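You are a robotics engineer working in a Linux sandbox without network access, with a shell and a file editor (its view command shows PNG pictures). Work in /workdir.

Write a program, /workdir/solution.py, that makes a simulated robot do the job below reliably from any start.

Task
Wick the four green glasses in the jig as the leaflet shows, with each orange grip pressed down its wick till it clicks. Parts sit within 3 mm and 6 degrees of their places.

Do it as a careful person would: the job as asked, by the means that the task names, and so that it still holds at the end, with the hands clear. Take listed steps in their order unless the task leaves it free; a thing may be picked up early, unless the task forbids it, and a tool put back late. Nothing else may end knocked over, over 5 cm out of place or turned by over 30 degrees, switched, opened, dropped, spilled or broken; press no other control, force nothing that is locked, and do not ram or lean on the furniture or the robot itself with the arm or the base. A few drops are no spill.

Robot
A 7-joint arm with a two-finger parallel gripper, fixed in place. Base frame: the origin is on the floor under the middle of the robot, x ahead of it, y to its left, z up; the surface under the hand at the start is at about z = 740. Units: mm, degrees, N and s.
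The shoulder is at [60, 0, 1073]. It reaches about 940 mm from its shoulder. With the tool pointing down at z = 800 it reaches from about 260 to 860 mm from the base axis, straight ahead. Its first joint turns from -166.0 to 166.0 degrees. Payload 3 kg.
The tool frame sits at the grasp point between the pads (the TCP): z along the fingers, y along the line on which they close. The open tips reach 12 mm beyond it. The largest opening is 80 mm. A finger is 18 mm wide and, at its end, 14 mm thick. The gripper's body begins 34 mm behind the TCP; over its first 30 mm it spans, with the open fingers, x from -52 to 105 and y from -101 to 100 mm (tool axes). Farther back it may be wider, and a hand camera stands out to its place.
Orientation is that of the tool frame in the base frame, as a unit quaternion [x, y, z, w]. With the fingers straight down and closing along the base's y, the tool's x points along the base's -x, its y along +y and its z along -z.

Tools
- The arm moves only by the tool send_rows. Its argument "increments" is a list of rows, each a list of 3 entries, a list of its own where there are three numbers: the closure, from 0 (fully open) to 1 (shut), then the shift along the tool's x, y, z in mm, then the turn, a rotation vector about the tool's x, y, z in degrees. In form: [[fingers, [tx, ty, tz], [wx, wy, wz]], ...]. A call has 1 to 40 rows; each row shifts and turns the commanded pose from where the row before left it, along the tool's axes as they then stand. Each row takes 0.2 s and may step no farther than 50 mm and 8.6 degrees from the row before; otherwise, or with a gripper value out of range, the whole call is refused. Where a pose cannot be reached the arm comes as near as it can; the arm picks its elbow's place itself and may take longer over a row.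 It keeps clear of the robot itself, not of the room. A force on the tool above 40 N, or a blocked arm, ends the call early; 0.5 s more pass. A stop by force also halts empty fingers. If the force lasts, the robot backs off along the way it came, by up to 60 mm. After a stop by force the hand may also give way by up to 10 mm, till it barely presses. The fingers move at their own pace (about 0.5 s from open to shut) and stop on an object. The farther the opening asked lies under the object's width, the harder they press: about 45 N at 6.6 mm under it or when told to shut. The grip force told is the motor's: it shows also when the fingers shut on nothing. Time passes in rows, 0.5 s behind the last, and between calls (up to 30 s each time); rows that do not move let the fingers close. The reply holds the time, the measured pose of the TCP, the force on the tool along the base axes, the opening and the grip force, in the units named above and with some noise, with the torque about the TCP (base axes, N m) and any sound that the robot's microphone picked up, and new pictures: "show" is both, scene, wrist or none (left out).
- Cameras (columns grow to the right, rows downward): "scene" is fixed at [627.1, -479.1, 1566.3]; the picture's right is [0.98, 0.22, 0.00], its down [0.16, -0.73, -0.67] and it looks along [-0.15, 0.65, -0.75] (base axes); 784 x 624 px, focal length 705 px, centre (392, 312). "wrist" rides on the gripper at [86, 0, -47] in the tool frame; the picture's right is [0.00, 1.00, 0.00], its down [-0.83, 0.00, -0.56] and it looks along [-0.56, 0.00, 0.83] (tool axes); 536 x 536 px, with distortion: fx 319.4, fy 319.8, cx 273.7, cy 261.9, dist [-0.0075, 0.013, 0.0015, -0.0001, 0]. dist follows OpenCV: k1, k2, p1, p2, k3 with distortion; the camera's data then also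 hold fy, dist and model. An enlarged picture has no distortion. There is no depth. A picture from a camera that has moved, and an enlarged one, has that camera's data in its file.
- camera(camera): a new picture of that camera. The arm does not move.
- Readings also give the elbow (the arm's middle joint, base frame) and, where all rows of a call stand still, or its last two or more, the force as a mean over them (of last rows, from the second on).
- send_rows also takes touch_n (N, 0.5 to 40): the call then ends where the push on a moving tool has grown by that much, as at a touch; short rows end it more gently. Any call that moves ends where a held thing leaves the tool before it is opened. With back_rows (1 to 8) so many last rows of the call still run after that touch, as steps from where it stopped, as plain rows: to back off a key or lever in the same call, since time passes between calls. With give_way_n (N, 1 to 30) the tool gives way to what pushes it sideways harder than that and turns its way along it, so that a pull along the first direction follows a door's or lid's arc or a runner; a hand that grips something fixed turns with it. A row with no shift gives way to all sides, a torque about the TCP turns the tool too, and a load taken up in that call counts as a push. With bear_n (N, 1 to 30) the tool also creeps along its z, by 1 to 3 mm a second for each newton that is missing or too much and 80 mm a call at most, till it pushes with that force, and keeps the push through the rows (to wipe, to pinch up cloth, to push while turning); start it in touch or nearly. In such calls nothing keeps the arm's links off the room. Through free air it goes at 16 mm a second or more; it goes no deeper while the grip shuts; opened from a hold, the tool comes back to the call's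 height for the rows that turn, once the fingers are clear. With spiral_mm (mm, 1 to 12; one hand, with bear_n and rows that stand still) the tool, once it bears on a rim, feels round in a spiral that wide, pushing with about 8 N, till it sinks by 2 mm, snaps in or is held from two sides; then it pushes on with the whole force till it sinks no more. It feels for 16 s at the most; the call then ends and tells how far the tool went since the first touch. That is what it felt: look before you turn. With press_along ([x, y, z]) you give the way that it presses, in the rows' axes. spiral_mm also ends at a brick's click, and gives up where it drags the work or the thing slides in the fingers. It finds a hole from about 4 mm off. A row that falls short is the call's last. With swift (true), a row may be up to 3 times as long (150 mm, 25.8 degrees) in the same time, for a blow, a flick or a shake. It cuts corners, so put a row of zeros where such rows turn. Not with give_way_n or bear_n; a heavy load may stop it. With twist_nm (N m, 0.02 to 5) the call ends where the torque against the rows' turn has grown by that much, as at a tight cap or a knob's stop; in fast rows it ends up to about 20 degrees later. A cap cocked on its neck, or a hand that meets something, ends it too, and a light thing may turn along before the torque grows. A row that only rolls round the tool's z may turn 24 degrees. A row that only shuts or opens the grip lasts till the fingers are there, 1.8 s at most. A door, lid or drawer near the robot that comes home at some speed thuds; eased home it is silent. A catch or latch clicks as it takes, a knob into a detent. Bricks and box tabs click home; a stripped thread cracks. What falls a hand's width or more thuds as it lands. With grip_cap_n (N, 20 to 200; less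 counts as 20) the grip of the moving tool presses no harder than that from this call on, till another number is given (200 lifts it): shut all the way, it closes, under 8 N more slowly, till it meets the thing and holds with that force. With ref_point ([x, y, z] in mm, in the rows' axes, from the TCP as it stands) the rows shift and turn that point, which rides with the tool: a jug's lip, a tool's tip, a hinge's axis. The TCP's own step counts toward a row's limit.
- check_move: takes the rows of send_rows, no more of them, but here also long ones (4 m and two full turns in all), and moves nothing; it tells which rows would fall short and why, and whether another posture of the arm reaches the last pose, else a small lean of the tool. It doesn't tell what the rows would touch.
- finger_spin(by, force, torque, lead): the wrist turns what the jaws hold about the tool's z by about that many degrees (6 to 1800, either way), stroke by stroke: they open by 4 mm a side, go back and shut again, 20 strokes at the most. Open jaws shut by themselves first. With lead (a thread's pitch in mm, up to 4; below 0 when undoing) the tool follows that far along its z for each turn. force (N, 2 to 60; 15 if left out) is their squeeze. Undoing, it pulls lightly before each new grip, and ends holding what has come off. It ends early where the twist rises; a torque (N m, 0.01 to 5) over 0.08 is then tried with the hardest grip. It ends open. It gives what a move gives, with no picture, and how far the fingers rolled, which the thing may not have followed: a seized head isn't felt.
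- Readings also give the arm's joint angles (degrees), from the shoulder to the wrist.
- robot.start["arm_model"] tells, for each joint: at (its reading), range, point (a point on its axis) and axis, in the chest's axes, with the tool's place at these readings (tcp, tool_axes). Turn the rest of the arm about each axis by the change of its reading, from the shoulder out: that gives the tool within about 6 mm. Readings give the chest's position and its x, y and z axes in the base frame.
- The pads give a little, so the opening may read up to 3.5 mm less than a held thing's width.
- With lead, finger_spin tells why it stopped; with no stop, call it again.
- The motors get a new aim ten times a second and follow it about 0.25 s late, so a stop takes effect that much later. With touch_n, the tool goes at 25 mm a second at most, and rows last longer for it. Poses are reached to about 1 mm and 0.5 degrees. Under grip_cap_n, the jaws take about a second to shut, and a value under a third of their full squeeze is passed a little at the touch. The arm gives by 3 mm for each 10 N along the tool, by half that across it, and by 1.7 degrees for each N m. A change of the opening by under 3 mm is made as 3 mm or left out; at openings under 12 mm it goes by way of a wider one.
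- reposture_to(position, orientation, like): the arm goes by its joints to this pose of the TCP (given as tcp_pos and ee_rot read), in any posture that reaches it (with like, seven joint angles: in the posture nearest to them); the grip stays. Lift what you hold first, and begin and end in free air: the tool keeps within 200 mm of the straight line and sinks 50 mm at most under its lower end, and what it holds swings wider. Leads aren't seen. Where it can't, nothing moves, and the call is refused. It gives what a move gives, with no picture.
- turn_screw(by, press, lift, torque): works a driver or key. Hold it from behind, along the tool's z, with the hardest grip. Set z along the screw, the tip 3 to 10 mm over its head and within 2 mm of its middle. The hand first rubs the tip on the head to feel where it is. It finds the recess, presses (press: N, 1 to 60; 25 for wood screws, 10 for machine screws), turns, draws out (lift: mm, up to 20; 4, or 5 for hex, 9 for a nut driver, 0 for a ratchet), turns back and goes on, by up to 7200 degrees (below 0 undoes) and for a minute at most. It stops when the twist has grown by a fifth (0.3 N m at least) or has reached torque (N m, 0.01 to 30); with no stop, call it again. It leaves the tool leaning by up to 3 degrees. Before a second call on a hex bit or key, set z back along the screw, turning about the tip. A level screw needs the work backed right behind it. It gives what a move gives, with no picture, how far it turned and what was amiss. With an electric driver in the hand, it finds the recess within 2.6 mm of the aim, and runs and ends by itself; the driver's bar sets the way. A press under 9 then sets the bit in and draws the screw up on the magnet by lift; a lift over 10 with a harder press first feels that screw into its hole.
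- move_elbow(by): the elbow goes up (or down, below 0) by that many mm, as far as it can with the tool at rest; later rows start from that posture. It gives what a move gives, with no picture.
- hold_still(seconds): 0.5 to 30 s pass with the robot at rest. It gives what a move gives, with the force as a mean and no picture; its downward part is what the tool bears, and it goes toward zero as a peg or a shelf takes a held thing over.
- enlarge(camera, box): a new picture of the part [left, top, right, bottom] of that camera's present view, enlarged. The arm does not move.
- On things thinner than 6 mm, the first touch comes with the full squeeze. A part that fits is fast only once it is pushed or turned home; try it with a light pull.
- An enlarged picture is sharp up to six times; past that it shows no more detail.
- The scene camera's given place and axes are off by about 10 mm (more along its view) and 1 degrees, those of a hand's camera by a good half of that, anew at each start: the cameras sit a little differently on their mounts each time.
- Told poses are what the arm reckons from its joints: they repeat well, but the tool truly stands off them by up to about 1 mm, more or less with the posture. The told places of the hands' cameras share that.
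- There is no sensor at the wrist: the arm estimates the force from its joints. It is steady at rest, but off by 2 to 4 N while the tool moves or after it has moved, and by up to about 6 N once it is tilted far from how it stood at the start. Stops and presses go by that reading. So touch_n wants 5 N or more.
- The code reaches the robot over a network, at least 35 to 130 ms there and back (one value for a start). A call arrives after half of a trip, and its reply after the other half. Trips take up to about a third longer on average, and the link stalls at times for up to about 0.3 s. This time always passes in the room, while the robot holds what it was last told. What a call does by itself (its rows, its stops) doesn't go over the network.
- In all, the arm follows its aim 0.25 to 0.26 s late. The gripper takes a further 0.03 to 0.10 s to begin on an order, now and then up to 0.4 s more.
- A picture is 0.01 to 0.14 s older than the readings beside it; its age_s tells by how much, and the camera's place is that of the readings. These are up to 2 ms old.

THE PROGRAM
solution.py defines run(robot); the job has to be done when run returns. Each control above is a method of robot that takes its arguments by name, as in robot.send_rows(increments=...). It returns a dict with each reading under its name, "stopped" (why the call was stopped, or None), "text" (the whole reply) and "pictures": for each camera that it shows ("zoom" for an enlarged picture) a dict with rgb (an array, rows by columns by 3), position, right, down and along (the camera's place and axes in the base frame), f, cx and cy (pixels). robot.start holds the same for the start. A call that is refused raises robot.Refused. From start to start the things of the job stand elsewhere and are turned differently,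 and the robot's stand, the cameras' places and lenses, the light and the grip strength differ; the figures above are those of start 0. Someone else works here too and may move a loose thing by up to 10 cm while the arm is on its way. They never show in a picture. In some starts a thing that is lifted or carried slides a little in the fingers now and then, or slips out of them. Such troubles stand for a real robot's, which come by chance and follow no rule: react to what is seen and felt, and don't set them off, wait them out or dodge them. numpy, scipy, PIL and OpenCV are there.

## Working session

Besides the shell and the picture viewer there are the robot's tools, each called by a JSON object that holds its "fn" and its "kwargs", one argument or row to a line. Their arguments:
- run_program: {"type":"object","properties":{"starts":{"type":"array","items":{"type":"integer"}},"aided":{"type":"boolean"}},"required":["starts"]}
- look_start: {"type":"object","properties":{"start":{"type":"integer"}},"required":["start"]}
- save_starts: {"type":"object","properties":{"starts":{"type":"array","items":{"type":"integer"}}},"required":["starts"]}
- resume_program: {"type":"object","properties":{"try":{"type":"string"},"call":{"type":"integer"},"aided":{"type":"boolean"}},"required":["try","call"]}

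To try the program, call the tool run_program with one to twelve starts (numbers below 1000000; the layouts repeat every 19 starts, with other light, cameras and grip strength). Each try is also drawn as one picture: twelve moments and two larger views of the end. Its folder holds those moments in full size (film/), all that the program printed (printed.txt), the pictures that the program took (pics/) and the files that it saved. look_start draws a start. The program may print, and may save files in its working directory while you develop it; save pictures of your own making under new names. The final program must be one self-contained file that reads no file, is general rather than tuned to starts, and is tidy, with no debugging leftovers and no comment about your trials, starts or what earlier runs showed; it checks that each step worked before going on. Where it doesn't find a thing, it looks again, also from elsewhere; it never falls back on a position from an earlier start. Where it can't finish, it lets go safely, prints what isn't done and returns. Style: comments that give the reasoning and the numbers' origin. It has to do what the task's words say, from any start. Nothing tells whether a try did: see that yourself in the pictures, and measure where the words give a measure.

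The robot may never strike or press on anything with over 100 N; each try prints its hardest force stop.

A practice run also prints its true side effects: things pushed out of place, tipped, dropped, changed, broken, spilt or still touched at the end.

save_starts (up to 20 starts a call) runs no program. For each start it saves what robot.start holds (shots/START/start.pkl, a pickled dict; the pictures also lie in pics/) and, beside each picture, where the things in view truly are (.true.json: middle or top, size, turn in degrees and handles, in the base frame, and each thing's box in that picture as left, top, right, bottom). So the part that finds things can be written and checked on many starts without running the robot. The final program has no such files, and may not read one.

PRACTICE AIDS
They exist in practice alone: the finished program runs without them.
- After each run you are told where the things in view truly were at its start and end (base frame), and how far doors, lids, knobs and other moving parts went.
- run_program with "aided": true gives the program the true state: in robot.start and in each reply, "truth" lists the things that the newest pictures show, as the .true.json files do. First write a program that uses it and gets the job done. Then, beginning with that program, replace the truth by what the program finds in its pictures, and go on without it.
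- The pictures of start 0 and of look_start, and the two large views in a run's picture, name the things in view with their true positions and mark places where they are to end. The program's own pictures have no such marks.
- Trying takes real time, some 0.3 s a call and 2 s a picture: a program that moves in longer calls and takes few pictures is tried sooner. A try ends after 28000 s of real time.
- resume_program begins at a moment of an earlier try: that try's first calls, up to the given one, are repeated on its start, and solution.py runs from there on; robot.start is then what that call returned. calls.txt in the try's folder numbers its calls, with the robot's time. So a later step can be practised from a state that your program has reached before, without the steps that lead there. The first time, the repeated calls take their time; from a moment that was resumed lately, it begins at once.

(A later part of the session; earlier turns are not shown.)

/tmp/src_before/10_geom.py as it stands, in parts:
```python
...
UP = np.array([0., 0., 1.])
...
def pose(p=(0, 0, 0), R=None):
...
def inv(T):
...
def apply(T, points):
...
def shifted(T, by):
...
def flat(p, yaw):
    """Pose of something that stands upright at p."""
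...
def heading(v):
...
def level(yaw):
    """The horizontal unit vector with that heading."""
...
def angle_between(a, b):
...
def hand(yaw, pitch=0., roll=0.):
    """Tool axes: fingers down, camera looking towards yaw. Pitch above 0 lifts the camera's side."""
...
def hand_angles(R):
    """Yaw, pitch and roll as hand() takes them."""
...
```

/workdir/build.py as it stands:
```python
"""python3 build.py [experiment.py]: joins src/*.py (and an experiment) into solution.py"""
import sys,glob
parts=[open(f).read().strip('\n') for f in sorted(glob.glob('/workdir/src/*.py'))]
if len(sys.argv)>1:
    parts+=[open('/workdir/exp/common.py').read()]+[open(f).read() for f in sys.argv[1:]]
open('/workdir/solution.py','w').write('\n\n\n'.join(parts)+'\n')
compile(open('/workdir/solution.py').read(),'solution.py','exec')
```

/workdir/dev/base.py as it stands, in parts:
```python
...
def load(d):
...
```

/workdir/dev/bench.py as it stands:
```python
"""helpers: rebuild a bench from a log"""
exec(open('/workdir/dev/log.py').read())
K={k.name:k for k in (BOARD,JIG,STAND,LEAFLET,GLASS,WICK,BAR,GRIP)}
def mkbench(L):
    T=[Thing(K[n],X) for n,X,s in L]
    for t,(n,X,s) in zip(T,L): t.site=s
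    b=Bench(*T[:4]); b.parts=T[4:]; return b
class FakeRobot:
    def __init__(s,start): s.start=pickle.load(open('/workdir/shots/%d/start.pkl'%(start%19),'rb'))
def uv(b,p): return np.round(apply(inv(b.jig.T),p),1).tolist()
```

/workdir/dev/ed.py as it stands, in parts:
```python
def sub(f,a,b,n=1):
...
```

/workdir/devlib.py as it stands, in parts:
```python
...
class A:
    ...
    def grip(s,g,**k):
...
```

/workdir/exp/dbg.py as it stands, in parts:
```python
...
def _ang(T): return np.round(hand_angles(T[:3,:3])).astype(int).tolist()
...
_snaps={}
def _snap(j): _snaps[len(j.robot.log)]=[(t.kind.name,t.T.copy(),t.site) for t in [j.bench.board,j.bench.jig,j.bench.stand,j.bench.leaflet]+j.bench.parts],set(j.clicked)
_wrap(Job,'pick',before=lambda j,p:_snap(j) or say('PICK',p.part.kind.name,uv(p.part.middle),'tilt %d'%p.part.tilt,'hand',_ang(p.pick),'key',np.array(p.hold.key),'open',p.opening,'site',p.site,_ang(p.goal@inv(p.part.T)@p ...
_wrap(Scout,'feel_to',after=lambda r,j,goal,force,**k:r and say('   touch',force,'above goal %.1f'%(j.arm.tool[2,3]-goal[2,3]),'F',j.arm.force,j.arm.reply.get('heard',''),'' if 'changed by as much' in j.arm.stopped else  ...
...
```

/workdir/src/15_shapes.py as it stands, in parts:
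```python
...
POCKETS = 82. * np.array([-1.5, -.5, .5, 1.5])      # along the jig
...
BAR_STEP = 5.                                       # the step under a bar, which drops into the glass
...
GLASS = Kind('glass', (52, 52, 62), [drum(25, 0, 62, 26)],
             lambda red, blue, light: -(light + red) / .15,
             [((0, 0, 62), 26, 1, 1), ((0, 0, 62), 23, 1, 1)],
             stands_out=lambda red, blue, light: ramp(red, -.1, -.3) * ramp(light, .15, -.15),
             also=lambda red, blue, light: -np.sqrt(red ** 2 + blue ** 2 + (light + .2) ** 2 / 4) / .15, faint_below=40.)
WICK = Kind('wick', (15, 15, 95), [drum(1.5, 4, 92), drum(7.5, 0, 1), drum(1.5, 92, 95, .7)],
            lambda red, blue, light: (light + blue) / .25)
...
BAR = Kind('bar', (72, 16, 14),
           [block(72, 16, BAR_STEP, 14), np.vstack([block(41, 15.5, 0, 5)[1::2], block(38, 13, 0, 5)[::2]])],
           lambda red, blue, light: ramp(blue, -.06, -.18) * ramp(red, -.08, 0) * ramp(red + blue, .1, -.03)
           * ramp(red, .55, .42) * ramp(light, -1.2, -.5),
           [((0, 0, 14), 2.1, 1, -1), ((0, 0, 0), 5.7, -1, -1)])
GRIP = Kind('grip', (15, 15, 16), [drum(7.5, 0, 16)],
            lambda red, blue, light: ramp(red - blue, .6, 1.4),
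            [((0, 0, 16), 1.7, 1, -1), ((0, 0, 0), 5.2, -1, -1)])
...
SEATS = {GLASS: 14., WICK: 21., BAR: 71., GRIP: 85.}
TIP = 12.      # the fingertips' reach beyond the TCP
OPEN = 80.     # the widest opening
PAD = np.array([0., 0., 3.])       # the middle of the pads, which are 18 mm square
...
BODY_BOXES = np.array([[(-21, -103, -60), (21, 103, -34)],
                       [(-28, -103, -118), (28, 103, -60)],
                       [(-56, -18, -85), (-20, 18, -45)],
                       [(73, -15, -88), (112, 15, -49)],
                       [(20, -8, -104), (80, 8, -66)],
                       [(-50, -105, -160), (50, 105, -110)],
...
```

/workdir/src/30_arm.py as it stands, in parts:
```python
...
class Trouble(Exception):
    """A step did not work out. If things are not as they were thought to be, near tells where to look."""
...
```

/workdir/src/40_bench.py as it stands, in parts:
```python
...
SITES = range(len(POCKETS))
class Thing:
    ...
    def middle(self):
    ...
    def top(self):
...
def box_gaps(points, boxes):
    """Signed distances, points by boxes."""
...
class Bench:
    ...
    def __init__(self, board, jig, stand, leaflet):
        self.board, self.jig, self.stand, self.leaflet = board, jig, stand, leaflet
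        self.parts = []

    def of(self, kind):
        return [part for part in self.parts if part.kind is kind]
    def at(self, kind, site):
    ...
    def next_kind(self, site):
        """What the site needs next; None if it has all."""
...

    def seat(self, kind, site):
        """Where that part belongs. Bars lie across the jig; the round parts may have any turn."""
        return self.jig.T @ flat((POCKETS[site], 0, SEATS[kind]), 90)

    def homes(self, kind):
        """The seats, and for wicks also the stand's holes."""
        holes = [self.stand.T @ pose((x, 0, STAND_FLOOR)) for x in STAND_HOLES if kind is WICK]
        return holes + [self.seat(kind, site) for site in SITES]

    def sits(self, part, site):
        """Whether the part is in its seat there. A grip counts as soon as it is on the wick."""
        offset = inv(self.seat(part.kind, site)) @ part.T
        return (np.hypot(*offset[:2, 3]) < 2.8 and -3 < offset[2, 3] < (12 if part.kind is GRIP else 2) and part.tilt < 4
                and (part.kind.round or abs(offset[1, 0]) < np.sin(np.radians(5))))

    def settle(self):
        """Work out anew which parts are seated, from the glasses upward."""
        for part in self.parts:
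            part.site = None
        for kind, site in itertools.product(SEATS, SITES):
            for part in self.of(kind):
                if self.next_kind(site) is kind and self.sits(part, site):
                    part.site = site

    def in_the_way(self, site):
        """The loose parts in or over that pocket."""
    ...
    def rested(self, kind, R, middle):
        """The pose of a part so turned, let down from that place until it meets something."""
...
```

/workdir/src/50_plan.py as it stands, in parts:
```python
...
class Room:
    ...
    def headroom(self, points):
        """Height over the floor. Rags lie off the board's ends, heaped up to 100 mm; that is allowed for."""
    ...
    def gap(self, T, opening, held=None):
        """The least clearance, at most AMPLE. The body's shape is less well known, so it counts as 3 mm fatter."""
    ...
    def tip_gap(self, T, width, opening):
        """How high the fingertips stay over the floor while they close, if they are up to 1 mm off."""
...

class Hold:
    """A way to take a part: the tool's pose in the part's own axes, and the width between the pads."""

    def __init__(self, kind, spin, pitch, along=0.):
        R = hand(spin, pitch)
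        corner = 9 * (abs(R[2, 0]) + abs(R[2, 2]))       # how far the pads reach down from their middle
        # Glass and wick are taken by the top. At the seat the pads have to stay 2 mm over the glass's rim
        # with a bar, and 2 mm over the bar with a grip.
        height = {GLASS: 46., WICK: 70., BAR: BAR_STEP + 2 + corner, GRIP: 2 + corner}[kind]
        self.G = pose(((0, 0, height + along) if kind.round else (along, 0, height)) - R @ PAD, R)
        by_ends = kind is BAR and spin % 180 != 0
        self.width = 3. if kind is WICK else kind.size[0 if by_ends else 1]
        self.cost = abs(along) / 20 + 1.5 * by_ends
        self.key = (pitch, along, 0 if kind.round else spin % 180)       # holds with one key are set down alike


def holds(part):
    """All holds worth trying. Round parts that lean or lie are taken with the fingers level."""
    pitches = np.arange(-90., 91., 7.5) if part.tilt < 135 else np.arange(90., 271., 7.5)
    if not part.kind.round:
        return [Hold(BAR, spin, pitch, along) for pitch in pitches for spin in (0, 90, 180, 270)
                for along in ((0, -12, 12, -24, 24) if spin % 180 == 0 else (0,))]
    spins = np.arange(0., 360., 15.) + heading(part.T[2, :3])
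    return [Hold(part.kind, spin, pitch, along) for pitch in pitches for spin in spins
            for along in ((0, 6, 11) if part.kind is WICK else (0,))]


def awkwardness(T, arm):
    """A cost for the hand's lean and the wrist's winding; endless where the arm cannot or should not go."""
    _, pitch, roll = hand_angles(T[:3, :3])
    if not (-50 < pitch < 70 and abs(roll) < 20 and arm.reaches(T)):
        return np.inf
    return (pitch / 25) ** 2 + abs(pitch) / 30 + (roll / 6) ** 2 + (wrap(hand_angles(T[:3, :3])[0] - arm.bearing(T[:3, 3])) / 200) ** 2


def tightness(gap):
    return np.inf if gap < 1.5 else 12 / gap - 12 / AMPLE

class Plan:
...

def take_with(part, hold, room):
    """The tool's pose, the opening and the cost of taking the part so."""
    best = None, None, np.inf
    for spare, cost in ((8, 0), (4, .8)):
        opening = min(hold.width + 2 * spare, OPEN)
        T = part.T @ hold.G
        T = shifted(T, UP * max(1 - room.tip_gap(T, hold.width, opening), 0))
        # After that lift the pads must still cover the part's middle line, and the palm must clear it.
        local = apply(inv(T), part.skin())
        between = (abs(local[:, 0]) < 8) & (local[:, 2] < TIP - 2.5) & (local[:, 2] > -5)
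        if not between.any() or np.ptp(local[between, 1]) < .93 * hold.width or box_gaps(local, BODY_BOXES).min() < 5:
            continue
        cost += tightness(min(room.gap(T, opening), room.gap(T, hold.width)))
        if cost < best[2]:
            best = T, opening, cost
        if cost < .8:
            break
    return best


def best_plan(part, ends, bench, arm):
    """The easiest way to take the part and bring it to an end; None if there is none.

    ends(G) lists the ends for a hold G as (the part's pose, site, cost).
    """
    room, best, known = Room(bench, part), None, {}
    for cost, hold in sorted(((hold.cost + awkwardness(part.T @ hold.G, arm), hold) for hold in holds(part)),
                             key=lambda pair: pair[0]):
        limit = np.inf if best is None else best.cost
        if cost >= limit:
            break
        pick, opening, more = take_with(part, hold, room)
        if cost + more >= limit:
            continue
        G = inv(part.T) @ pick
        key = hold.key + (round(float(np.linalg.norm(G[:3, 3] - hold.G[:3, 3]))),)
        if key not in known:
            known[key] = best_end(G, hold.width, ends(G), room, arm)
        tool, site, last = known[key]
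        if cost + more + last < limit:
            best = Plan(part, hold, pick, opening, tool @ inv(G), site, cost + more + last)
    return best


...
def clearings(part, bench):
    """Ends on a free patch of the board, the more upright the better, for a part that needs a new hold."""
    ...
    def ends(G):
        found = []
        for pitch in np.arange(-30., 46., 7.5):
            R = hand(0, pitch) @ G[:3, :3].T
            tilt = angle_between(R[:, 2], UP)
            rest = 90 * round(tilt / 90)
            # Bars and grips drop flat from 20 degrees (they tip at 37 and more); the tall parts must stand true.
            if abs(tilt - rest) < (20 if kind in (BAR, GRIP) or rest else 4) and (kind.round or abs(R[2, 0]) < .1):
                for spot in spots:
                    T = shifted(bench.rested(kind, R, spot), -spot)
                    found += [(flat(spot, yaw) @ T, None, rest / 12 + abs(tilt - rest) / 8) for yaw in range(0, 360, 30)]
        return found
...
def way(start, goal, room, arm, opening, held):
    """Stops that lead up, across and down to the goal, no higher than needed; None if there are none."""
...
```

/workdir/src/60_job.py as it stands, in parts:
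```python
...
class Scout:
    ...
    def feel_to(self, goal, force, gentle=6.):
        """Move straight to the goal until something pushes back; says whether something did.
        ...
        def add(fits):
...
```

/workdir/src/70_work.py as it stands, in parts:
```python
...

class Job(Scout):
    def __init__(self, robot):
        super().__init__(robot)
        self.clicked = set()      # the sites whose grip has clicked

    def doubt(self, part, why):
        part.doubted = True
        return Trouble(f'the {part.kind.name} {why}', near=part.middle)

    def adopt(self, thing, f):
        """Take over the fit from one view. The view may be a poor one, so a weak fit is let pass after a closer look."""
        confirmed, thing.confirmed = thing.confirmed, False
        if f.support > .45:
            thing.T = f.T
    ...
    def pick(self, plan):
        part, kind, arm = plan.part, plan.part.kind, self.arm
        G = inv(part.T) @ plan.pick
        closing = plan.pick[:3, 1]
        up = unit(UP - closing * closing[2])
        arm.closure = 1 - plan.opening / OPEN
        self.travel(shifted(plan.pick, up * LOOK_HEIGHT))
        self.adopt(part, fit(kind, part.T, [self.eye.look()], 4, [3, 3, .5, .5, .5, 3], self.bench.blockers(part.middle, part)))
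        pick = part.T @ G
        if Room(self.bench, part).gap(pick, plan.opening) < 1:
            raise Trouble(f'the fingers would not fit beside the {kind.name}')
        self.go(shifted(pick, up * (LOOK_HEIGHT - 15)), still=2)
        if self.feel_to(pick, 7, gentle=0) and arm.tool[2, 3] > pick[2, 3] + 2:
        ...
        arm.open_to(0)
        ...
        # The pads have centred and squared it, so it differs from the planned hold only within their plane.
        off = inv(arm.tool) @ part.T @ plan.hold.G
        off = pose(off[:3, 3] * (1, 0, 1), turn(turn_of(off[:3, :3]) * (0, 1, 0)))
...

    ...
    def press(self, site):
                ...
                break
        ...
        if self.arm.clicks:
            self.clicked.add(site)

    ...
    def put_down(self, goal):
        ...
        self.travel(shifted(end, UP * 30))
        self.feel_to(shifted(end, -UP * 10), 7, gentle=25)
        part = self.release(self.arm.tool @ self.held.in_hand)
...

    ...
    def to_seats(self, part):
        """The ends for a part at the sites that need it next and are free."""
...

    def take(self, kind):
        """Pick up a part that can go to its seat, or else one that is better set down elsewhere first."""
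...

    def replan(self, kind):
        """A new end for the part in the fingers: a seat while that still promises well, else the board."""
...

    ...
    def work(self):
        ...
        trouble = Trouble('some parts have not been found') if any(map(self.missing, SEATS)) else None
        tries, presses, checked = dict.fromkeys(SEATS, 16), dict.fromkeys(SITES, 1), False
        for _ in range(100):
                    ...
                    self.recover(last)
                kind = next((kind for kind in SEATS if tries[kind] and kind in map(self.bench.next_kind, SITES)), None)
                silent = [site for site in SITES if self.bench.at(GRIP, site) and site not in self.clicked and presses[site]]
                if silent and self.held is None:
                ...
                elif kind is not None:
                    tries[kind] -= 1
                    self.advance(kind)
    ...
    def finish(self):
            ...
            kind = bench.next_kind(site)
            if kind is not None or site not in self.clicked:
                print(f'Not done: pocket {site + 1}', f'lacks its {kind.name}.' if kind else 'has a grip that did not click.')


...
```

```bash
cd /workdir; cat dev/ed.py; cat > /tmp/e.py <<'E'
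exec(open('/workdir/dev/ed.py').read())
between('40_bench','    def seat(self, kind, site):','    def homes(','''    def seat(self, kind, site):
        """Where that part belongs; the glass sets the axis for the rest. Bars lie across the jig."""
        T, glass = self.jig.T @ flat((POCKETS[site], 0, SEATS[kind]), 90), self.at(GLASS, site)
        return T if kind is GLASS or glass is None else pose((*glass.T[:2, 3], T[2, 3]), T[:3, :3])

''')
between('40_bench','    def sits(self, part, site):','    def settle(','''    def sits(self, part, site):
        """Whether the part is in its seat there. A grip counts as soon as it is on the wick.

        Places are measured to about 2 mm. Only a wick can stand upright a little beside its seat.
        """
        offset = inv(self.seat(part.kind, site)) @ part.T
        return (np.hypot(*offset[:2, 3]) < (3 if part.kind is WICK else 5.5) and part.tilt < 4
                and -3 < offset[2, 3] < (12 if part.kind is GRIP else 2)
                and (part.kind.round or abs(offset[1, 0]) < np.sin(np.radians(5))))

''')
between('50_plan','class Hold:','def awkwardness','''class Hold:
    """A way to take a part: the tool's pose in the part's own axes, and the width between the pads.

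    With a skew the hand comes turned about the vertical, and the closing pads swing the bar round to them.
    """

    def __init__(self, kind, spin, pitch, along=0., skew=0.):
        R = hand(spin, pitch)
        corner = 9 * (abs(R[2, 0]) + abs(R[2, 2]))       # how far the pads reach down from their middle
        by_ends = kind is BAR and spin % 180 != 0
        # Glass and wick are taken by the top. At the seat the pads have to stay 2 mm over the glass's rim
        # with a bar (its ends stand out beyond the rim), and 2 mm over the bar with a grip.
        height = {GLASS: 46., WICK: 70., BAR: 10. if by_ends else BAR_STEP + 2 + corner, GRIP: 2 + corner}[kind]
        self.G = pose(((0, 0, height + along) if kind.round else (along, 0, height)) - R @ PAD, R)
        self.width, self.skew = 3. if kind is WICK else kind.size[0 if by_ends else 1], skew
        self.cost = abs(along) / 20 + 1.5 * by_ends + abs(skew) / 5
        self.key = (pitch, along, 0 if kind.round else spin % 180)       # holds with one key are set down alike

    def swung(self, T):
        """The pose that the closing pads give a part that has the pose T."""
        pivot = apply(T @ self.G, PAD)
        return flat(pivot, self.skew) @ pose(-pivot) @ T


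def holds(part):
    """All holds worth trying. Round parts that lean or lie are taken with the fingers level."""
    pitches = np.arange(-180., 180., 7.5)
    if not part.kind.round:
        across = [(along, 0) for along in (0, -12, 12, -24, 24)] + list(itertools.product((0, -12, 12), (-40, -20, 20, 40)))
        return [Hold(BAR, spin, pitch, *rest) for pitch in pitches for spin in (0, 90, 180, 270)
                for rest in (across if spin % 180 == 0 else [()])]
    spins = np.arange(0., 360., 15.) + heading(part.T[2, :3])
    return [Hold(part.kind, spin, pitch, along) for pitch in pitches if abs(abs(pitch) - part.tilt) < 70 for spin in spins
            for along in ((0, 6, 11) if part.kind is WICK else (0,))]


''')
between('50_plan','def take_with(','def best_plan','''def take_with(part, hold, room):
    """The tool's pose, the opening and the cost of taking the part so."""
    best, swung = (None, None, np.inf), hold.swung(part.T)
    skin, skew = apply(swung, part.kind.skin), np.radians(abs(hold.skew))
    if hold.skew and (room.tree.query(skin)[0].min() < 4 or room.headroom(skin).min() < -2):
        return best
    for spare, cost in ((8, 0), (4, .8)):
        opening = min(hold.width / np.cos(skew) + 22 * np.tan(skew) + 2 * spare, OPEN)
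        T = swung @ hold.G
        T = shifted(T, UP * max(1 - room.tip_gap(T, hold.width, opening), 0))
        # After that lift the pads must still cover the part's middle line, and the palm must clear it.
        local = apply(inv(T), skin)
        between = (abs(local[:, 0]) < 8) & (local[:, 2] < TIP - 2.5) & (local[:, 2] > -5)
        if not between.any() or np.ptp(local[between, 1]) < .93 * hold.width or box_gaps(local, BODY_BOXES).min() < 5:
            continue
        cost += tightness(min(room.gap(T, opening), room.gap(T, hold.width)))
        if cost < best[2]:
            best = T, opening, cost
        if cost < .8:
            break
    return best


''')
sub('50_plan','''    for cost, hold in sorted(((hold.cost + awkwardness(part.T @ hold.G, arm), hold) for hold in holds(part)),
                             key=lambda pair: pair[0]):''','''    options = [(hold.cost + awkwardness(hold.swung(part.T) @ hold.G, arm), hold) for hold in holds(part)]
    for cost, hold in sorted(options, key=lambda pair: pair[0]):''')
sub('50_plan','G = inv(part.T) @ pick','G = inv(hold.swung(part.T)) @ pick')
sub('50_plan','rest / 12 + abs(tilt - rest) / 8','rest / 3 + abs(tilt - rest) / 8')
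sub('70_work','off = inv(arm.tool) @ part.T @ plan.hold.G','off = inv(arm.tool) @ plan.hold.swung(part.T) @ plan.hold.G')
E
python3 /tmp/e.py; cat > /tmp/a.py <<'E'
exec(open('/workdir/dev/bench.py').read())
def ang(T): return np.round(hand_angles(T[:3,:3])).astype(int).tolist()
def show(p,t):
    print('  ',p and (ang(p.pick),p.hold.key,p.hold.skew,round(p.opening),p.site,ang(p.goal@inv(p.hold.swung(p.part.T))@p.pick),'tilt %d'%angle_between(p.goal[:3,2],UP),round(p.cost,1)),'%.1fs'%(time.time()-t))
for r,s,c in (('022_start0',0,900),('022_start13',13,286),('022_start13',13,310)):
    D=pickle.load(open('/workdir/runs/%s/log.pkl'%r,'rb')); b=mkbench(D['snaps'][c][0]); j=Job(FakeRobot(s)); j.bench=b
    for part in b.of(BAR):
        if part.site is None:
            print(r,uv(b,part.middle),part.tilt)
            t=time.time(); show(best_plan(part,j.to_seats(part),b,j.arm),t)
            t=time.time(); show(best_plan(part,clearings(part,b),b,j.arm),t)
E
python3 /tmp/a.py
```

```text
def sub(f,a,b,n=1):
    f='/workdir/'+f; s=open(f).read(); assert s.count(a)==n,(f,a,s.count(a)); open(f,'w').write(s.replace(a,b))
def between(f,a,b,new):
    f='/workdir/'+f; s=open(f).read(); assert s.count(a)==1,(f,a,s.count(a)); i=s.index(a); j=s.index(b,i); open(f,'w').write(s[:i]+new+s[j:])
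022_start0 [80.8, 109.0, 6.9] 0.06162364835316849
   None 2.6s
   None 2.6s
022_start13 [181.3, 145.6, -4.4] 89.95442358904069
   None 0.1sTraceback (most recent call last):
  File "/tmp/e.py", line 2, in <module>
    between('40_bench','    def seat(self, kind, site):','    def homes(','''    def seat(self, kind, site):
    ~~~~~~~^^^^^^^^^^^^^^^^^^^^^^^^^^^^^^^^^^^^^^^^^^^^^^^^^^^^^^^^^^^^^^^^^^^^^^^^^^^^^^^^^^^^^^^^^^^^^^^^^
            """Where that part belongs; the glass sets the axis for the rest. Bars lie across the jig."""
            ^^^^^^^^^^^^^^^^^^^^^^^^^^^^^^^^^^^^^^^^^^^^^^^^^^^^^^^^^^^^^^^^^^^^^^^^^^^^^^^^^^^^^^^^^^^^^
    ...<2 lines>...
    
    
    ''')
    ^^^^
  File "<string>", line 4, in between
FileNotFoundError: [Errno 2] No such file or directory: '/workdir/40_bench'
Traceback (most recent call last):
  File "/tmp/a.py", line 11, in <module>
    t=time.time(); show(best_plan(part,clearings(part,b),b,j.arm),t)
                   ~~~~^^^^^^^^^^^^^^^^^^^^^^^^^^^^^^^^^^^^^^^^^^^^^
  File "/tmp/a.py", line 4, in show
    print('  ',p and (ang(p.pick),p.hold.key,p.hold.skew,round(p.opening),p.site,ang(p.goal@inv(p.hold.swung(p.part.T))@p.pick),'tilt %d'%angle_between(p.goal[:3,2],UP),round(p.cost,1)),'%.1fs'%(time.time()-t))
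                                             ^^^^^^^^^^^
AttributeError: 'Hold' object has no attribute 'skew'
```

```bash
cd /workdir; cat > dev/ed.py <<'E'
def _p(f): return '/workdir/'+f if '/' in f else '/workdir/src/'+f+'.py'
def sub(f,a,b,n=1):
    f=_p(f); s=open(f).read(); assert s.count(a)==n,(f,a,s.count(a)); open(f,'w').write(s.replace(a,b))
def between(f,a,b,new):
    f=_p(f); s=open(f).read(); assert s.count(a)==1,(f,a,s.count(a)); i=s.index(a); j=s.index(b,i); open(f,'w').write(s[:i]+new+s[j:])
E
python3 /tmp/e.py;  python3 /tmp/a.py
```

```text
022_start0 [80.8, 109.0, 6.9] 0.06162364835316849
   ([73, 15, 0], (np.float64(15.0), 0, 0), -20, 41, 2, [45, 15, 0], 'tilt 0', np.float64(12.3)) 9.3s
   ([73, 15, 0], (np.float64(15.0), 0, 0), -20, 41, None, [60, 15, 0], 'tilt 0', np.float64(7.5)) 5.2s
022_start13 [181.3, 145.6, -4.4] 89.95442358904069
   None 0.5s
   ([47, 0, 0], (np.float64(-90.0), 0.0, 90), 0.0, 80, None, [60, 0, 0], 'tilt 89', np.float64(31.7)) 0.7s
022_start13 [-279.3, 74.4, 8.5] 89.95863485194117
   None 0.6s
   ([60, 0, 0], (np.float64(-90.0), 0.0, 90), 0.0, 80, None, [60, 0, 0], 'tilt 89', np.float64(31.5)) 2.1s
```

```bash
cd /workdir; cat > /tmp/e.py <<'E'
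exec(open('/workdir/dev/ed.py').read())
between('50_plan','    def ends(G):\n        found = []','def way(','''    def ends(G):
        found, small = [], kind in (BAR, GRIP)
        for pitch in np.arange(-37.5, 61., 7.5):
            R = hand(0, pitch) @ G[:3, :3].T
            tilt = angle_between(R[:, 2], UP)
            rest = 90 * round(tilt / 90)
            # Bars and grips settle flat from 25 degrees (they tip at 38 and more); the tall parts must stand true.
            if abs(tilt - rest) < (25 if small or rest else 4) and (kind.round or abs(R[2, 0]) < .1):
                # Letting go a little over the board leaves the hand room to lean further.
                for spot, over in itertools.product(spots, (0, 4, 8) if small else (0,)):
                    T = shifted(bench.rested(kind, R, spot), UP * over - spot)
                    cost = rest / 2 + abs(tilt - rest) / 3 + over / 4
                    found += [(flat(spot, yaw) @ T, None, cost) for yaw in range(0, 360, 30)]
        return found
    return ends


''')
E
python3 /tmp/e.py;  python3 /tmp/a.py
```

```text
022_start0 [80.8, 109.0, 6.9] 0.06162364835316849
   ([73, 15, 0], (np.float64(15.0), 0, 0), -20, 41, 2, [45, 15, 0], 'tilt 0', np.float64(12.3)) 9.4s
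   ([73, 15, 0], (np.float64(15.0), 0, 0), -20, 41, None, [60, 15, 0], 'tilt 0', np.float64(7.5)) 5.0s
022_start13 [181.3, 145.6, -4.4] 89.95442358904069
   None 0.4s
   ([47, 0, 0], (np.float64(-90.0), 0.0, 90), 0.0, 80, None, [60, 0, 0], 'tilt 89', np.float64(46.7)) 1.2s
022_start13 [-279.3, 74.4, 8.5] 89.95863485194117
   None 0.5s
   ([60, 37, 0], (np.float64(-52.5), 0.0, 90), 0.0, 80, None, [60, -30, 0], 'tilt 22', np.float64(14.9)) 8.8s
```

```bash
cd /workdir; cat > /tmp/e.py <<'E'
exec(open('/workdir/dev/ed.py').read())
between('40_bench','    def sits(self, part, site):','    def settle(','''    def sits(self, part, site):
        """Whether the part is in its seat there. A grip counts as soon as it is on the wick.

        Places are measured to about 2 mm. Only a wick can stand upright a little beside its seat.
        What a grip has locked together is not taken apart over a near miss.
        """
        offset, slack = inv(self.seat(part.kind, site)) @ part.T, 2 if site in self.clicked else 1
        return (np.hypot(*offset[:2, 3]) < slack * (3 if part.kind is WICK else 5.5) and part.tilt < slack * 4
                and -3 < offset[2, 3] / slack < (12 if part.kind is GRIP else 2)
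                and (part.kind.round or abs(offset[1, 0]) < slack * np.sin(np.radians(5))))

''')
sub('40_bench','''        self.parts = []
''','''        self.parts = []
        self.clicked = set()        # the sites whose grip has clicked
''')
between('70_work','    def __init__(self, robot):','    def doubt(','')
sub('70_work','self.clicked.add(site)','self.bench.clicked.add(site)')
sub('70_work','site not in self.clicked and presses[site]]','site not in self.bench.clicked and presses[site]]')
sub('70_work','site not in self.clicked:','site not in bench.clicked:')
sub('70_work','self.feel_to(shifted(end, -UP * 10), 7, gentle=25)','self.feel_to(shifted(end, -UP * 3), 7, gentle=25)')
between('70_work','    def take(self, kind):','    def replan(','''    def plans(self, kind):
        """Plans, the most urgent first; some are None."""
        bench, arm = self.bench, self.arm
        # What is in the way goes first, from the top down, since one part may be threaded on another.
        strays = [part for site in SITES if bench.next_kind(site) is kind for part in bench.in_the_way(site)]
        for part in sorted(strays, key=lambda part: -part.middle[2]):
            if part.kind is kind:
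                yield best_plan(part, self.to_seats(part), bench, arm)
            yield best_plan(part, clearings(part, bench), bench, arm)
        # Then those that lie askew, while there is a choice of sites.
        loose = sorted((part for part in bench.of(kind) if part.site is None and part not in strays), key=lambda part: -round(part.tilt / 20))
        yield from (best_plan(part, self.to_seats(part), bench, arm) for part in loose)
        yield from (best_plan(part, clearings(part, bench), bench, arm) for part in loose if part.moves < 4)

    def take(self, kind):
        """Pick up a part that can go to its seat, or else one that is better set down elsewhere first."""
        plan = next(filter(None, self.plans(kind)), None)
        if plan is None:
            self.tries[kind] -= 3
            for part in self.bench.parts:
                part.doubted |= part.kind is kind if part.site is None else self.bench.next_kind(part.site) is kind
            raise Trouble(f'no {kind.name} is to be had')
        self.pick(plan)
        return plan.goal, plan.site

''')
sub('70_work','''class Job(Scout):
''','''class Job(Scout):
    def __init__(self, robot):
        super().__init__(robot)
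        self.tries = dict.fromkeys(SEATS, 20)       # moves left for each kind

''')
sub('70_work','''        tries, presses, checked = dict.fromkeys(SEATS, 16), dict.fromkeys(SITES, 1), False''','''        presses, checked = dict.fromkeys(SITES, 1), False''')
sub('70_work','if tries[kind] and kind','if self.tries[kind] > 0 and kind')
sub('70_work','                    tries[kind] -= 1','                    self.tries[kind] -= 1')
sub('exp/dbg.py','set(j.clicked)','set(j.bench.clicked)')
sub('exp/dbg.py',"_ang(p.goal@inv(p.part.T)@p.pick),","_ang(p.goal@inv(p.hold.swung(p.part.T))@p.pick),'skew',p.hold.skew,")
E
python3 /tmp/e.py; python3 build.py exp/dbg.py; python3 /tmp/a.py | head -3
```

```text
022_start0 [80.8, 109.0, 6.9] 0.06162364835316849
   ([73, 15, 0], (np.float64(15.0), 0, 0), -20, 41, 2, [45, 15, 0], 'tilt 0', np.float64(12.3)) 9.2s
   ([73, 15, 0], (np.float64(15.0), 0, 0), -20, 41, None, [60, 15, 0], 'tilt 0', np.float64(7.5)) 4.7s
```

{"fn": "run_program", "kwargs": {
  "starts": [0,1,13,2,3,4],
  "aided": true
}}

```text
start 0: the program ran to its end; ended at 598 s after 300 calls; force stops 0; side effects: none; picture: runs/023_start0/film.png
truly, at the start (base frame, mm): wicking jig middle [537.0, 195.0, 766.0], turned -45.0 degrees; candle glass middle [505.0, 349.0, 783.0], turned -133.0 degrees; candle glass middle [310.0, 456.0, 783.0], turned 20.0 degrees; candle glass middle [281.0, 248.0, 783.0], turned 116.0 degrees; candle glass middle [416.0, 529.0, 777.0], turned 14.0 degrees; waxed wick middle [657.0, -9.0, 805.0], turned -45.0 degrees; waxed wick middle [688.0, -40.0, 805.0], turned -45.0 degrees; waxed wick middle [719.0, -71.0, 805.0], turned -45.0 degrees; waxed wick middle [750.0, -103.0, 805.0], turned -45.0 degrees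; centring bar middle [740.0, 37.0, 759.0], turned 167.0 degrees; centring bar middle [670.0, 215.0, 759.0], turned 93.0 degrees; centring bar middle [577.0, -14.0, 759.0], turned -140.0 degrees; centring bar middle [830.0, -34.0, 759.0], turned 45.0 degrees; wick grip middle [559.0, 322.0, 760.0], turned 178.0 degrees; wick grip middle [457.0, 49.0, 760.0], turned 111.0 degrees; wick grip middle [418.0, 153.0, 760.0], turned 14.0 degrees
truly, at the end (base frame, mm): wicking jig middle [538.0, 195.0, 766.0], turned -45.0 degrees; candle glass middle [624.0, 109.0, 797.0], turned -160.0 degrees; candle glass middle [567.0, 167.0, 797.0], turned -34.0 degrees; candle glass middle [508.0, 225.0, 797.0], turned 71.0 degrees; candle glass middle [451.0, 283.0, 797.0], turned 2.0 degrees; waxed wick middle [624.0, 110.0, 820.0], turned -12.0 degrees; waxed wick middle [451.0, 284.0, 820.0], turned 17.0 degrees; waxed wick middle [508.0, 226.0, 820.0], turned -35.0 degrees; waxed wick middle [567.0, 168.0, 820.0], turned -11.0 degrees; centring bar middle [451.0, 283.0, 830.0], turned -135.0 degrees; centring bar middle [567.0, 167.0, 830.0], turned 47.0 degrees; centring bar middle [508.0, 225.0, 830.0], turned -135.0 degrees; centring bar middle [624.0, 109.0, 830.0], turned 45.0 degrees; wick grip middle [567.0, 168.0, 845.0], turned 148.0 degrees; wick grip middle [451.0, 284.0, 845.0], turned 140.0 degrees; wick grip middle [624.0, 110.0, 845.0], turned 13.0 degrees

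start 1: the program ran to its end; ended at 1100 s after 559 calls; force stops 0; side effects: none; picture: runs/023_start1/film.png
truly, at the start (base frame, mm): wicking jig middle [431.0, 301.0, 766.0], turned -45.0 degrees; candle glass middle [71.0, 443.0, 783.0], turned -71.0 degrees; candle glass middle [204.0, 513.0, 783.0], turned 85.0 degrees; candle glass middle [242.0, 611.0, 783.0], turned -91.0 degrees; candle glass middle [129.0, 363.0, 783.0], turned -22.0 degrees; waxed wick middle [551.0, 97.0, 805.0], turned -45.0 degrees; waxed wick middle [582.0, 66.0, 805.0], turned -45.0 degrees; waxed wick middle [613.0, 35.0, 805.0], turned -45.0 degrees; waxed wick middle [644.0, 4.0, 805.0], turned -45.0 degrees; centring bar middle [566.0, 316.0, 759.0], turned 112.0 degrees; centring bar middle [616.0, 128.0, 759.0], turned -171.0 degrees; centring bar middle [690.0, 106.0, 759.0], turned 45.0 degrees; centring bar middle [724.0, 72.0, 759.0], turned 45.0 degrees; wick grip middle [284.0, 275.0, 760.0], turned -91.0 degrees; wick grip middle [315.0, 242.0, 760.0], turned 92.0 degrees; wick grip middle [721.0, 211.0, 747.0], turned 133.0 degrees
truly, at the end (base frame, mm): wicking jig middle [432.0, 301.0, 766.0], turned -45.0 degrees; candle glass middle [345.0, 388.0, 797.0], turned -101.0 degrees; candle glass middle [519.0, 215.0, 797.0], turned 10.0 degrees; candle glass middle [403.0, 330.0, 797.0], turned -164.0 degrees; candle glass middle [460.0, 272.0, 797.0], turned -100.0 degrees; waxed wick middle [520.0, 215.0, 821.0], turned -52.0 degrees; waxed wick middle [461.0, 273.0, 820.0], turned 17.0 degrees; waxed wick middle [345.0, 389.0, 820.0], turned 31.0 degrees; waxed wick middle [403.0, 330.0, 820.0], turned -16.0 degrees; centring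 bar middle [520.0, 214.0, 830.0], turned 46.0 degrees; centring bar middle [403.0, 330.0, 830.0], turned -135.0 degrees; centring bar middle [345.0, 388.0, 830.0], turned 45.0 degrees; centring bar middle [461.0, 273.0, 830.0], turned 46.0 degrees; wick grip middle [461.0, 273.0, 845.0], turned -121.0 degrees; wick grip middle [403.0, 330.0, 845.0], turned 78.0 degrees; wick grip middle [521.0, 215.0, 845.0], turned 138.0 degrees
Not done: pocket 4 has a grip that did not click.

start 13: the program ran to its end; ended at 750 s after 394 calls; force stops 0; side effects: none; picture: runs/023_start13/film.png
truly, at the start (base frame, mm): wicking jig middle [502.0, 301.0, 766.0], turned -45.0 degrees; candle glass middle [228.0, 380.0, 783.0], turned 129.0 degrees; candle glass middle [301.0, 549.0, 783.0], turned 126.0 degrees; candle glass middle [154.0, 423.0, 783.0], turned 10.0 degrees; candle glass middle [397.0, 565.0, 783.0], turned 121.0 degrees; waxed wick middle [622.0, 97.0, 805.0], turned -45.0 degrees; waxed wick middle [653.0, 66.0, 805.0], turned -45.0 degrees; waxed wick middle [684.0, 35.0, 805.0], turned -45.0 degrees; waxed wick middle [715.0, 4.0, 805.0], turned -45.0 degrees; centring bar middle [639.0, 281.0, 759.0], turned 106.0 degrees; centring bar middle [733.0, 278.0, 748.0], turned -43.0 degrees; centring bar middle [706.0, 139.0, 759.0], turned -111.0 degrees; centring bar middle [661.0, -9.0, 759.0], turned -53.0 degrees; wick grip middle [511.0, 437.0, 760.0], turned 62.0 degrees; wick grip middle [421.0, 215.0, 760.0], turned -148.0 degrees; wick grip middle [605.0, -40.0, 760.0], turned 127.0 degrees
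truly, at the end (base frame, mm): wicking jig middle [502.0, 301.0, 766.0], turned -45.0 degrees; candle glass middle [414.0, 388.0, 797.0], turned 67.0 degrees; candle glass middle [531.0, 273.0, 797.0], turned 51.0 degrees; candle glass middle [472.0, 331.0, 797.0], turned -63.0 degrees; candle glass middle [589.0, 215.0, 797.0], turned 62.0 degrees; waxed wick middle [415.0, 388.0, 820.0], turned 20.0 degrees; waxed wick middle [589.0, 216.0, 820.0], turned -48.0 degrees; waxed wick middle [472.0, 331.0, 820.0], turned 20.0 degrees; waxed wick middle [531.0, 272.0, 820.0], turned 0.0 degrees; centring bar middle [589.0, 216.0, 830.0], turned 45.0 degrees; centring bar middle [530.0, 273.0, 830.0], turned -135.0 degrees; centring bar middle [472.0, 331.0, 830.0], turned -135.0 degrees; centring bar middle [415.0, 388.0, 830.0], turned -135.0 degrees; wick grip middle [415.0, 388.0, 845.0], turned 63.0 degrees; wick grip middle [472.0, 331.0, 845.0], turned -128.0 degrees; wick grip middle [589.0, 216.0, 845.0], turned 159.0 degrees

start 2: the program ran to its end; ended at 613 s after 323 calls; force stops 0; side effects: none; picture: runs/023_start2/film.png
truly, at the start (base frame, mm): wicking jig middle [573.0, 372.0, 766.0], turned -45.0 degrees; candle glass middle [301.0, 601.0, 783.0], turned 115.0 degrees; candle glass middle [340.0, 367.0, 783.0], turned 139.0 degrees; candle glass middle [243.0, 467.0, 783.0], turned -100.0 degrees; candle glass middle [359.0, 508.0, 783.0], turned -77.0 degrees; waxed wick middle [692.0, 168.0, 805.0], turned -45.0 degrees; waxed wick middle [723.0, 136.0, 805.0], turned -45.0 degrees; waxed wick middle [754.0, 105.0, 805.0], turned -45.0 degrees; waxed wick middle [786.0, 74.0, 805.0], turned -45.0 degrees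; centring bar middle [858.0, 267.0, 759.0], turned -11.0 degrees; centring bar middle [798.0, 211.0, 759.0], turned 45.0 degrees; centring bar middle [592.0, 217.0, 759.0], turned 131.0 degrees; centring bar middle [659.0, 103.0, 759.0], turned -36.0 degrees; wick grip middle [416.0, 330.0, 760.0], turned 103.0 degrees; wick grip middle [611.0, 88.0, 760.0], turned 143.0 degrees; wick grip middle [532.0, 173.0, 760.0], turned 21.0 degrees
truly, at the end (base frame, mm): wicking jig middle [573.0, 372.0, 766.0], turned -45.0 degrees; candle glass middle [661.0, 285.0, 797.0], turned 48.0 degrees; candle glass middle [487.0, 459.0, 797.0], turned 139.0 degrees; candle glass middle [602.0, 342.0, 797.0], turned -163.0 degrees; candle glass middle [545.0, 400.0, 797.0], turned -109.0 degrees; waxed wick middle [602.0, 342.0, 820.0], turned 5.0 degrees; waxed wick middle [662.0, 285.0, 820.0], turned -39.0 degrees; waxed wick middle [487.0, 459.0, 820.0], turned 21.0 degrees; waxed wick middle [545.0, 400.0, 820.0], turned -22.0 degrees; centring bar middle [602.0, 342.0, 830.0], turned 46.0 degrees; centring bar middle [546.0, 400.0, 830.0], turned 46.0 degrees; centring bar middle [662.0, 285.0, 830.0], turned -135.0 degrees; centring bar middle [487.0, 458.0, 830.0], turned 44.0 degrees; wick grip middle [602.0, 342.0, 845.0], turned 104.0 degrees; wick grip middle [545.0, 400.0, 845.0], turned 174.0 degrees; wick grip middle [487.0, 459.0, 845.0], turned 66.0 degrees

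start 3: the program ran to its end; ended at 635 s after 366 calls; force stops 0; side effects: none; picture: runs/023_start3/film.png
truly, at the start (base frame, mm): wicking jig middle [573.0, 231.0, 766.0], turned -45.0 degrees; candle glass middle [217.0, 359.0, 783.0], turned -173.0 degrees; candle glass middle [452.0, 520.0, 783.0], turned -174.0 degrees; candle glass middle [399.0, 368.0, 783.0], turned 38.0 degrees; candle glass middle [373.0, 279.0, 783.0], turned -31.0 degrees; waxed wick middle [692.0, 26.0, 805.0], turned -45.0 degrees; waxed wick middle [723.0, -5.0, 805.0], turned -45.0 degrees; waxed wick middle [754.0, -36.0, 805.0], turned -45.0 degrees; waxed wick middle [786.0, -67.0, 805.0], turned -45.0 degrees; centring bar middle [764.0, 103.0, 759.0], turned 45.0 degrees; centring bar middle [706.0, 235.0, 759.0], turned -11.0 degrees; centring bar middle [765.0, 185.0, 759.0], turned -121.0 degrees; centring bar middle [865.0, 17.0, 759.0], turned 3.0 degrees; wick grip middle [454.0, 229.0, 760.0], turned -45.0 degrees; wick grip middle [404.0, 157.0, 760.0], turned 108.0 degrees; wick grip middle [443.0, 172.0, 760.0], turned 162.0 degrees
truly, at the end (base frame, mm): wicking jig middle [573.0, 231.0, 766.0], turned -45.0 degrees; candle glass middle [485.0, 317.0, 797.0], turned 157.0 degrees; candle glass middle [544.0, 260.0, 797.0], turned 125.0 degrees; candle glass middle [660.0, 144.0, 797.0], turned 48.0 degrees; candle glass middle [602.0, 202.0, 797.0], turned -65.0 degrees; waxed wick middle [486.0, 317.0, 820.0], turned 21.0 degrees; waxed wick middle [661.0, 145.0, 820.0], turned -48.0 degrees; waxed wick middle [544.0, 261.0, 820.0], turned 7.0 degrees; waxed wick middle [603.0, 203.0, 820.0], turned -3.0 degrees; centring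 bar middle [660.0, 144.0, 830.0], turned 46.0 degrees; centring bar middle [544.0, 261.0, 830.0], turned 46.0 degrees; centring bar middle [485.0, 317.0, 830.0], turned -135.0 degrees; centring bar middle [603.0, 203.0, 830.0], turned 46.0 degrees; wick grip middle [486.0, 317.0, 845.0], turned -68.0 degrees; wick grip middle [603.0, 203.0, 845.0], turned 109.0 degrees; wick grip middle [661.0, 145.0, 845.0], turned 162.0 degrees

start 4: the program ran to its end; ended at 700 s after 367 calls; force stops 0; side effects: none; picture: runs/023_start4/film.png
truly, at the start (base frame, mm): wicking jig middle [467.0, 337.0, 766.0], turned -45.0 degrees; candle glass middle [231.0, 501.0, 783.0], turned -144.0 degrees; candle glass middle [346.0, 538.0, 783.0], turned 99.0 degrees; candle glass middle [438.0, 508.0, 783.0], turned -116.0 degrees; candle glass middle [112.0, 470.0, 783.0], turned -170.0 degrees; waxed wick middle [586.0, 132.0, 805.0], turned -45.0 degrees; waxed wick middle [617.0, 101.0, 805.0], turned -45.0 degrees; waxed wick middle [648.0, 70.0, 805.0], turned -45.0 degrees; waxed wick middle [680.0, 39.0, 805.0], turned -45.0 degrees; centring bar middle [436.0, 211.0, 759.0], turned -4.0 degrees; centring bar middle [798.0, 173.0, 759.0], turned 119.0 degrees; centring bar middle [725.0, 141.0, 759.0], turned 45.0 degrees; centring bar middle [551.0, 95.0, 759.0], turned -55.0 degrees; wick grip middle [348.0, 335.0, 760.0], turned -45.0 degrees; wick grip middle [402.0, 151.0, 760.0], turned 48.0 degrees; wick grip middle [506.0, 409.0, 760.0], turned 136.0 degrees
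truly, at the end (base frame, mm): wicking jig middle [467.0, 337.0, 766.0], turned -45.0 degrees; candle glass middle [437.0, 365.0, 797.0], turned 145.0 degrees; candle glass middle [379.0, 424.0, 797.0], turned 129.0 degrees; candle glass middle [495.0, 308.0, 797.0], turned -161.0 degrees; candle glass middle [553.0, 250.0, 797.0], turned 104.0 degrees; waxed wick middle [496.0, 309.0, 820.0], turned 8.0 degrees; waxed wick middle [553.0, 251.0, 820.0], turned 5.0 degrees; waxed wick middle [436.0, 366.0, 820.0], turned 22.0 degrees; centring bar middle [379.0, 425.0, 830.0], turned 45.0 degrees; centring bar middle [496.0, 309.0, 830.0], turned -134.0 degrees; centring bar middle [436.0, 365.0, 830.0], turned 45.0 degrees; centring bar middle [553.0, 251.0, 830.0], turned 45.0 degrees; wick grip middle [553.0, 251.0, 845.0], turned -135.0 degrees; wick grip middle [436.0, 366.0, 845.0], turned 46.0 degrees; wick grip middle [496.0, 309.0, 845.0], turned 106.0 degrees; wick grip middle [378.0, 425.0, 845.0], turned 94.0 degrees
```

```bash
cd /workdir; N=14 python3 dev/sum.py 023; cat > /tmp/a.py <<'E'
import pickle
D=pickle.load(open('/workdir/runs/023_start1/log.pkl','rb'))
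for n,k,x in D['log'][::-1]:
    if x.get('truth'): print(x['truth'][-1]); break
E
python3 /tmp/a.py
```

```text
== 023_start0 picks 16
== 023_start1 picks 21
  PICK grip [270, 141, 747.7] tilt 90 hand [43, 0, 0] key [-90. 0. 0.] open 31.0 site None [60, 0, 0] skew 0.0 cost 45.0 call 321
      fit#60 grip v79 sup 0.04 moved [-0.6 -0.2 -0. ] 0.1deg err [-58.6 -19.2 -0.3] tilt 90.0/90
      !! pick the grip is not where it was | t 619.6 tcp [271, 143, 807.8] w 31.1
  PICK grip [297, 196, 748.0] tilt 89 hand [57, -23, 0] key [-112.5 0. 0. ] open 23.0 site None [60, -22, 0] skew 0.0 cost 53.1 call
      PUT DOWN [-277, 68, 760.3] tilt 90
  PICK grip [-283, 75, 759.7] tilt 89 hand [60, -22, 0] key [67.5 0. 0. ] open 31.0 site 3 [-148, 68, 0] skew 0.0 cost 16.0 call 403
      !! go a move was cut short (out of reach) | t 814.9 tcp [-18, 18, 903.5] w 12.6
      NOTE unwind [53.0, 2.5, -8.9, 152.1, -163.2, 42.9, -7.3]
      !! go a move was cut short (out of reach) | t 851.2 tcp [122, -8, 928.6] w 12.6
      NOTE unwind [96.4, -96.5, -104.9, 152.6, -161.9, 43.0, -115.6]
      !! go a move was cut short (out of reach) | t 890.8 tcp [122, -8, 934.0] w 12.6
      NOTE unwind [-83.8, 96.5, 75.4, 152.9, -161.9, 42.7, -115.7]
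      NOTE unwind [-85.4, 77.3, 106.3, 152.1, -127.6, 39.3, -113.4]
      NOTE unwind [-85.5, 77.0, 106.5, 152.1, -127.5, 39.1, -113.3]
      NOTE unwind [-85.6, 76.7, 106.5, 152.0, -127.5, 38.9, -113.1]
      NOTE unwind [-85.4, 77.2, 106.4, 152.1, -127.5, 39.3, -113.4]
      NOTE unwind [-85.5, 77.0, 106.4, 152.1, -127.6, 39.1, -113.2]
   ... odd lines: 20
== 023_start13 picks 18
  PICK bar [332, -108, 758.5] tilt 0 hand [37, -23, 0] key [-22.5 0. 90. ] open 80.0 site 3 [135, -22, 0] skew 0.0 cost 8.0 call 211
      !! see_held the bar has slid in the fingers | t 399.5 tcp [123, -1, 902.2] w 71.7
  PICK bar [112, 82, 758.0] tilt 0 hand [16, 22, 0] key [22.5 0. 90. ] open 80.0 site 3 [-45, 22, 0] skew 0.0 cost 8.6 call 244
      held fit#40 bar v63 sup 0.89 slid [-5.7 0.7 1.6] 6.2deg err [ 2. -1.7 -5.7] tilt 6.3/0
      !! see_held the bar has slid in the fingers | t 464.6 tcp [123, -2, 903.2] w 71.7
      held fit#41 bar v64 sup 0.85 slid [-0.1 0.2 0. ] 0.1deg err [ 2.6 -1.4 -5.6] tilt 0.2/6
  PICK bar [181, 146, 746.9] tilt 89 hand [47, 0, 0] key [-90. 0. 90.] open 80.0 site None [60, 0, 0] skew 0.0 cost 46.7 call 259
      PUT DOWN [-298, 48, 759.1] tilt 89
  PICK bar [-301, 56, 759.3] tilt 89 hand [60, 37, 0] key [-52.5 0. 90. ] open 80.0 site None [60, -30, 0] skew 0.0 cost 14.9 call 2
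      PUT DOWN [-339, -108, 754.1] tilt 22
== 023_start2 picks 16
  PICK bar [274, 44, 758.8] tilt 0 hand [45, -7, 0] key [ -7.5 -24. 0. ] open 32.0 site 1 [45, -8, 0] skew 0 cost 5.0 call 221
      fit#42 wick v63 sup 0.49 moved [ 0.2 0.6 -0. ] 0.7deg err [ 0.6 0.7 -1.2] tilt 0.9/0
== 023_start3 picks 16
  PICK bar [358, 55, 758.6] tilt 0 hand [3, -7, 0] key [ -7.5 -24. 0. ] open 32.0 site 2 [45, -8, 0] skew 0 cost 4.7 call 237
      fit#37 wick v60 sup 0.46 moved [ 0.7 0.6 -0. ] 1.1deg err [ 0.6 1.9 -0.9] tilt 1.3/0
== 023_start4 picks 16
{'name': 'wick grip', 'centre': [521.0, 215.0, 845.0], 'size': [15.0, 15.0, 16.0], 'yaw': 138.0, 'tilt': 180, 'foot_top_z': [837.0, 853.0]}
```

```bash
cd /workdir; cat dev/slides.py; python3 dev/slides.py 022 023 2>&1 | tail -30; grep -n -A9 "PICK bar .332" runs/023_start13/steps.txt | cut -c1-170
```

```text
"""slides.py RUN... : true slides in the fingers, and things that moved by themselves"""
import sys,glob,pickle,numpy as np
from scipy.spatial.transform import Rotation
np.set_printoptions(precision=1,suppress=True)
for r in sys.argv[1:]:
  for d in sorted(glob.glob('/workdir/runs/'+r+'*')):
    D=pickle.load(open(d+'/log.pkl','rb')); last=None; out=[]
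    for i,(n,k,q) in enumerate(D['log']):
        if 'tcp_pos' not in q or 'increments' not in k: continue
        if k['increments'][-1][0]<1 or not q.get('truth'): last=None; continue
        p=np.array(q['tcp_pos']); R=Rotation.from_quat(q['ee_rot']).as_matrix()
        C=[t for t in q['truth'] if (last is None and 'jig' not in t['name']) or (last and t['name']==last[0])]
        if not C: continue
        t=min(C,key=lambda t:np.linalg.norm(t['centre']-p)); c=(t['centre']-p)@R
        if last is None and (np.linalg.norm(c)>30): continue
        if last and not k.get('touch_n') and (np.linalg.norm(c-last[1])>2.6 or (q['gripper_width']<.5<last[3])):
            out.append('  call %d t %s %s in tool %s -> %s tilt %s->%s w %s %s %s'%(i,q['t'],t['name'],last[1],c,last[2],t['tilt'],q['gripper_width'],q.get('heard',''),(q['stopped'] or '')[:50]))
        last=(t['name'],c,t['tilt'],q['gripper_width'])
    print(d.split('/')[-1],len(out)); 
    for l in out[:8]: print(l)
022_start0 0
022_start1 1
  call 324 t 605.9 centring bar in tool [-0.1  0.7 28.5] -> [-1.  -0.2 79.4] tilt 0->1 w 2.0  
022_start13 0
022_start15 0
022_start6 2
  call 194 t 393.8 centring bar in tool [-1.9  0.  11.5] -> [-1.2  0.  17.3] tilt 0->2 w 71.2  
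  call 209 t 421.9 centring bar in tool [-22.6  -0.2  15.6] -> [-21.4   0.9  18.2] tilt 0->5 w 15.2  
022_start9 0
023_start0 0
023_start1 1
  call 425 t 862.8 wick grip in tool [-1.4 -0.6 10.4] -> [-3.3  0.8 11.6] tilt 179->113 w 12.6  
023_start13 1
  call 159 t 288.2 waxed wick in tool [-0.  -1.8 29.9] -> [ 0.8 -1.  34.4] tilt 1->1 w 2.0  
023_start2 0
023_start3 0
023_start4 0
69:PICK bar [332, -108, 758.5] tilt 0 hand [37, -23, 0] key [-22.5   0.   90. ] open 80.0 site 3 [135, -22, 0] skew 0.0 cost 8.0 call 211
70-      fit#28 bar v55 sup 0.95 moved [ 0.3  0.2 -0.2] 0.0deg err [ 0.1  1.1 -0.7] tilt 0.0/0
71-   width 71.7 35.0
72-      held fit#29 bar v56 sup 0.95 slid [ 1.8  0.3 -0.3] 7.3deg err [ 0.3  0.5 -1.8] tilt 7.4/0
73-  !! see_held the bar has slid in the fingers | t 399.5 tcp [123, -1, 902.2] w 71.7
74-   REPLAN site 0 [-45, -30, 0] call 222
75-      held fit#30 bar v57 sup 0.97 slid [0.  0.3 0. ] 0.1deg err [-1.   0.9 -1.5] tilt 0.1/7
76-      fit#31 glass v57 sup 0.64 moved [-0.2  0.2 -0. ] 0.0deg err [-0.2  1.  -0.8] tilt 0.1/0
77-   touch 7 above goal 4.2 F [-1.7 -2.3  4.4]  
78-      fit#32 bar v58 sup 1.00 moved [ 0.6 -0.7 -0.2] 0.1deg err [-0.6  0.3 -1.1] tilt 0.1/0
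```

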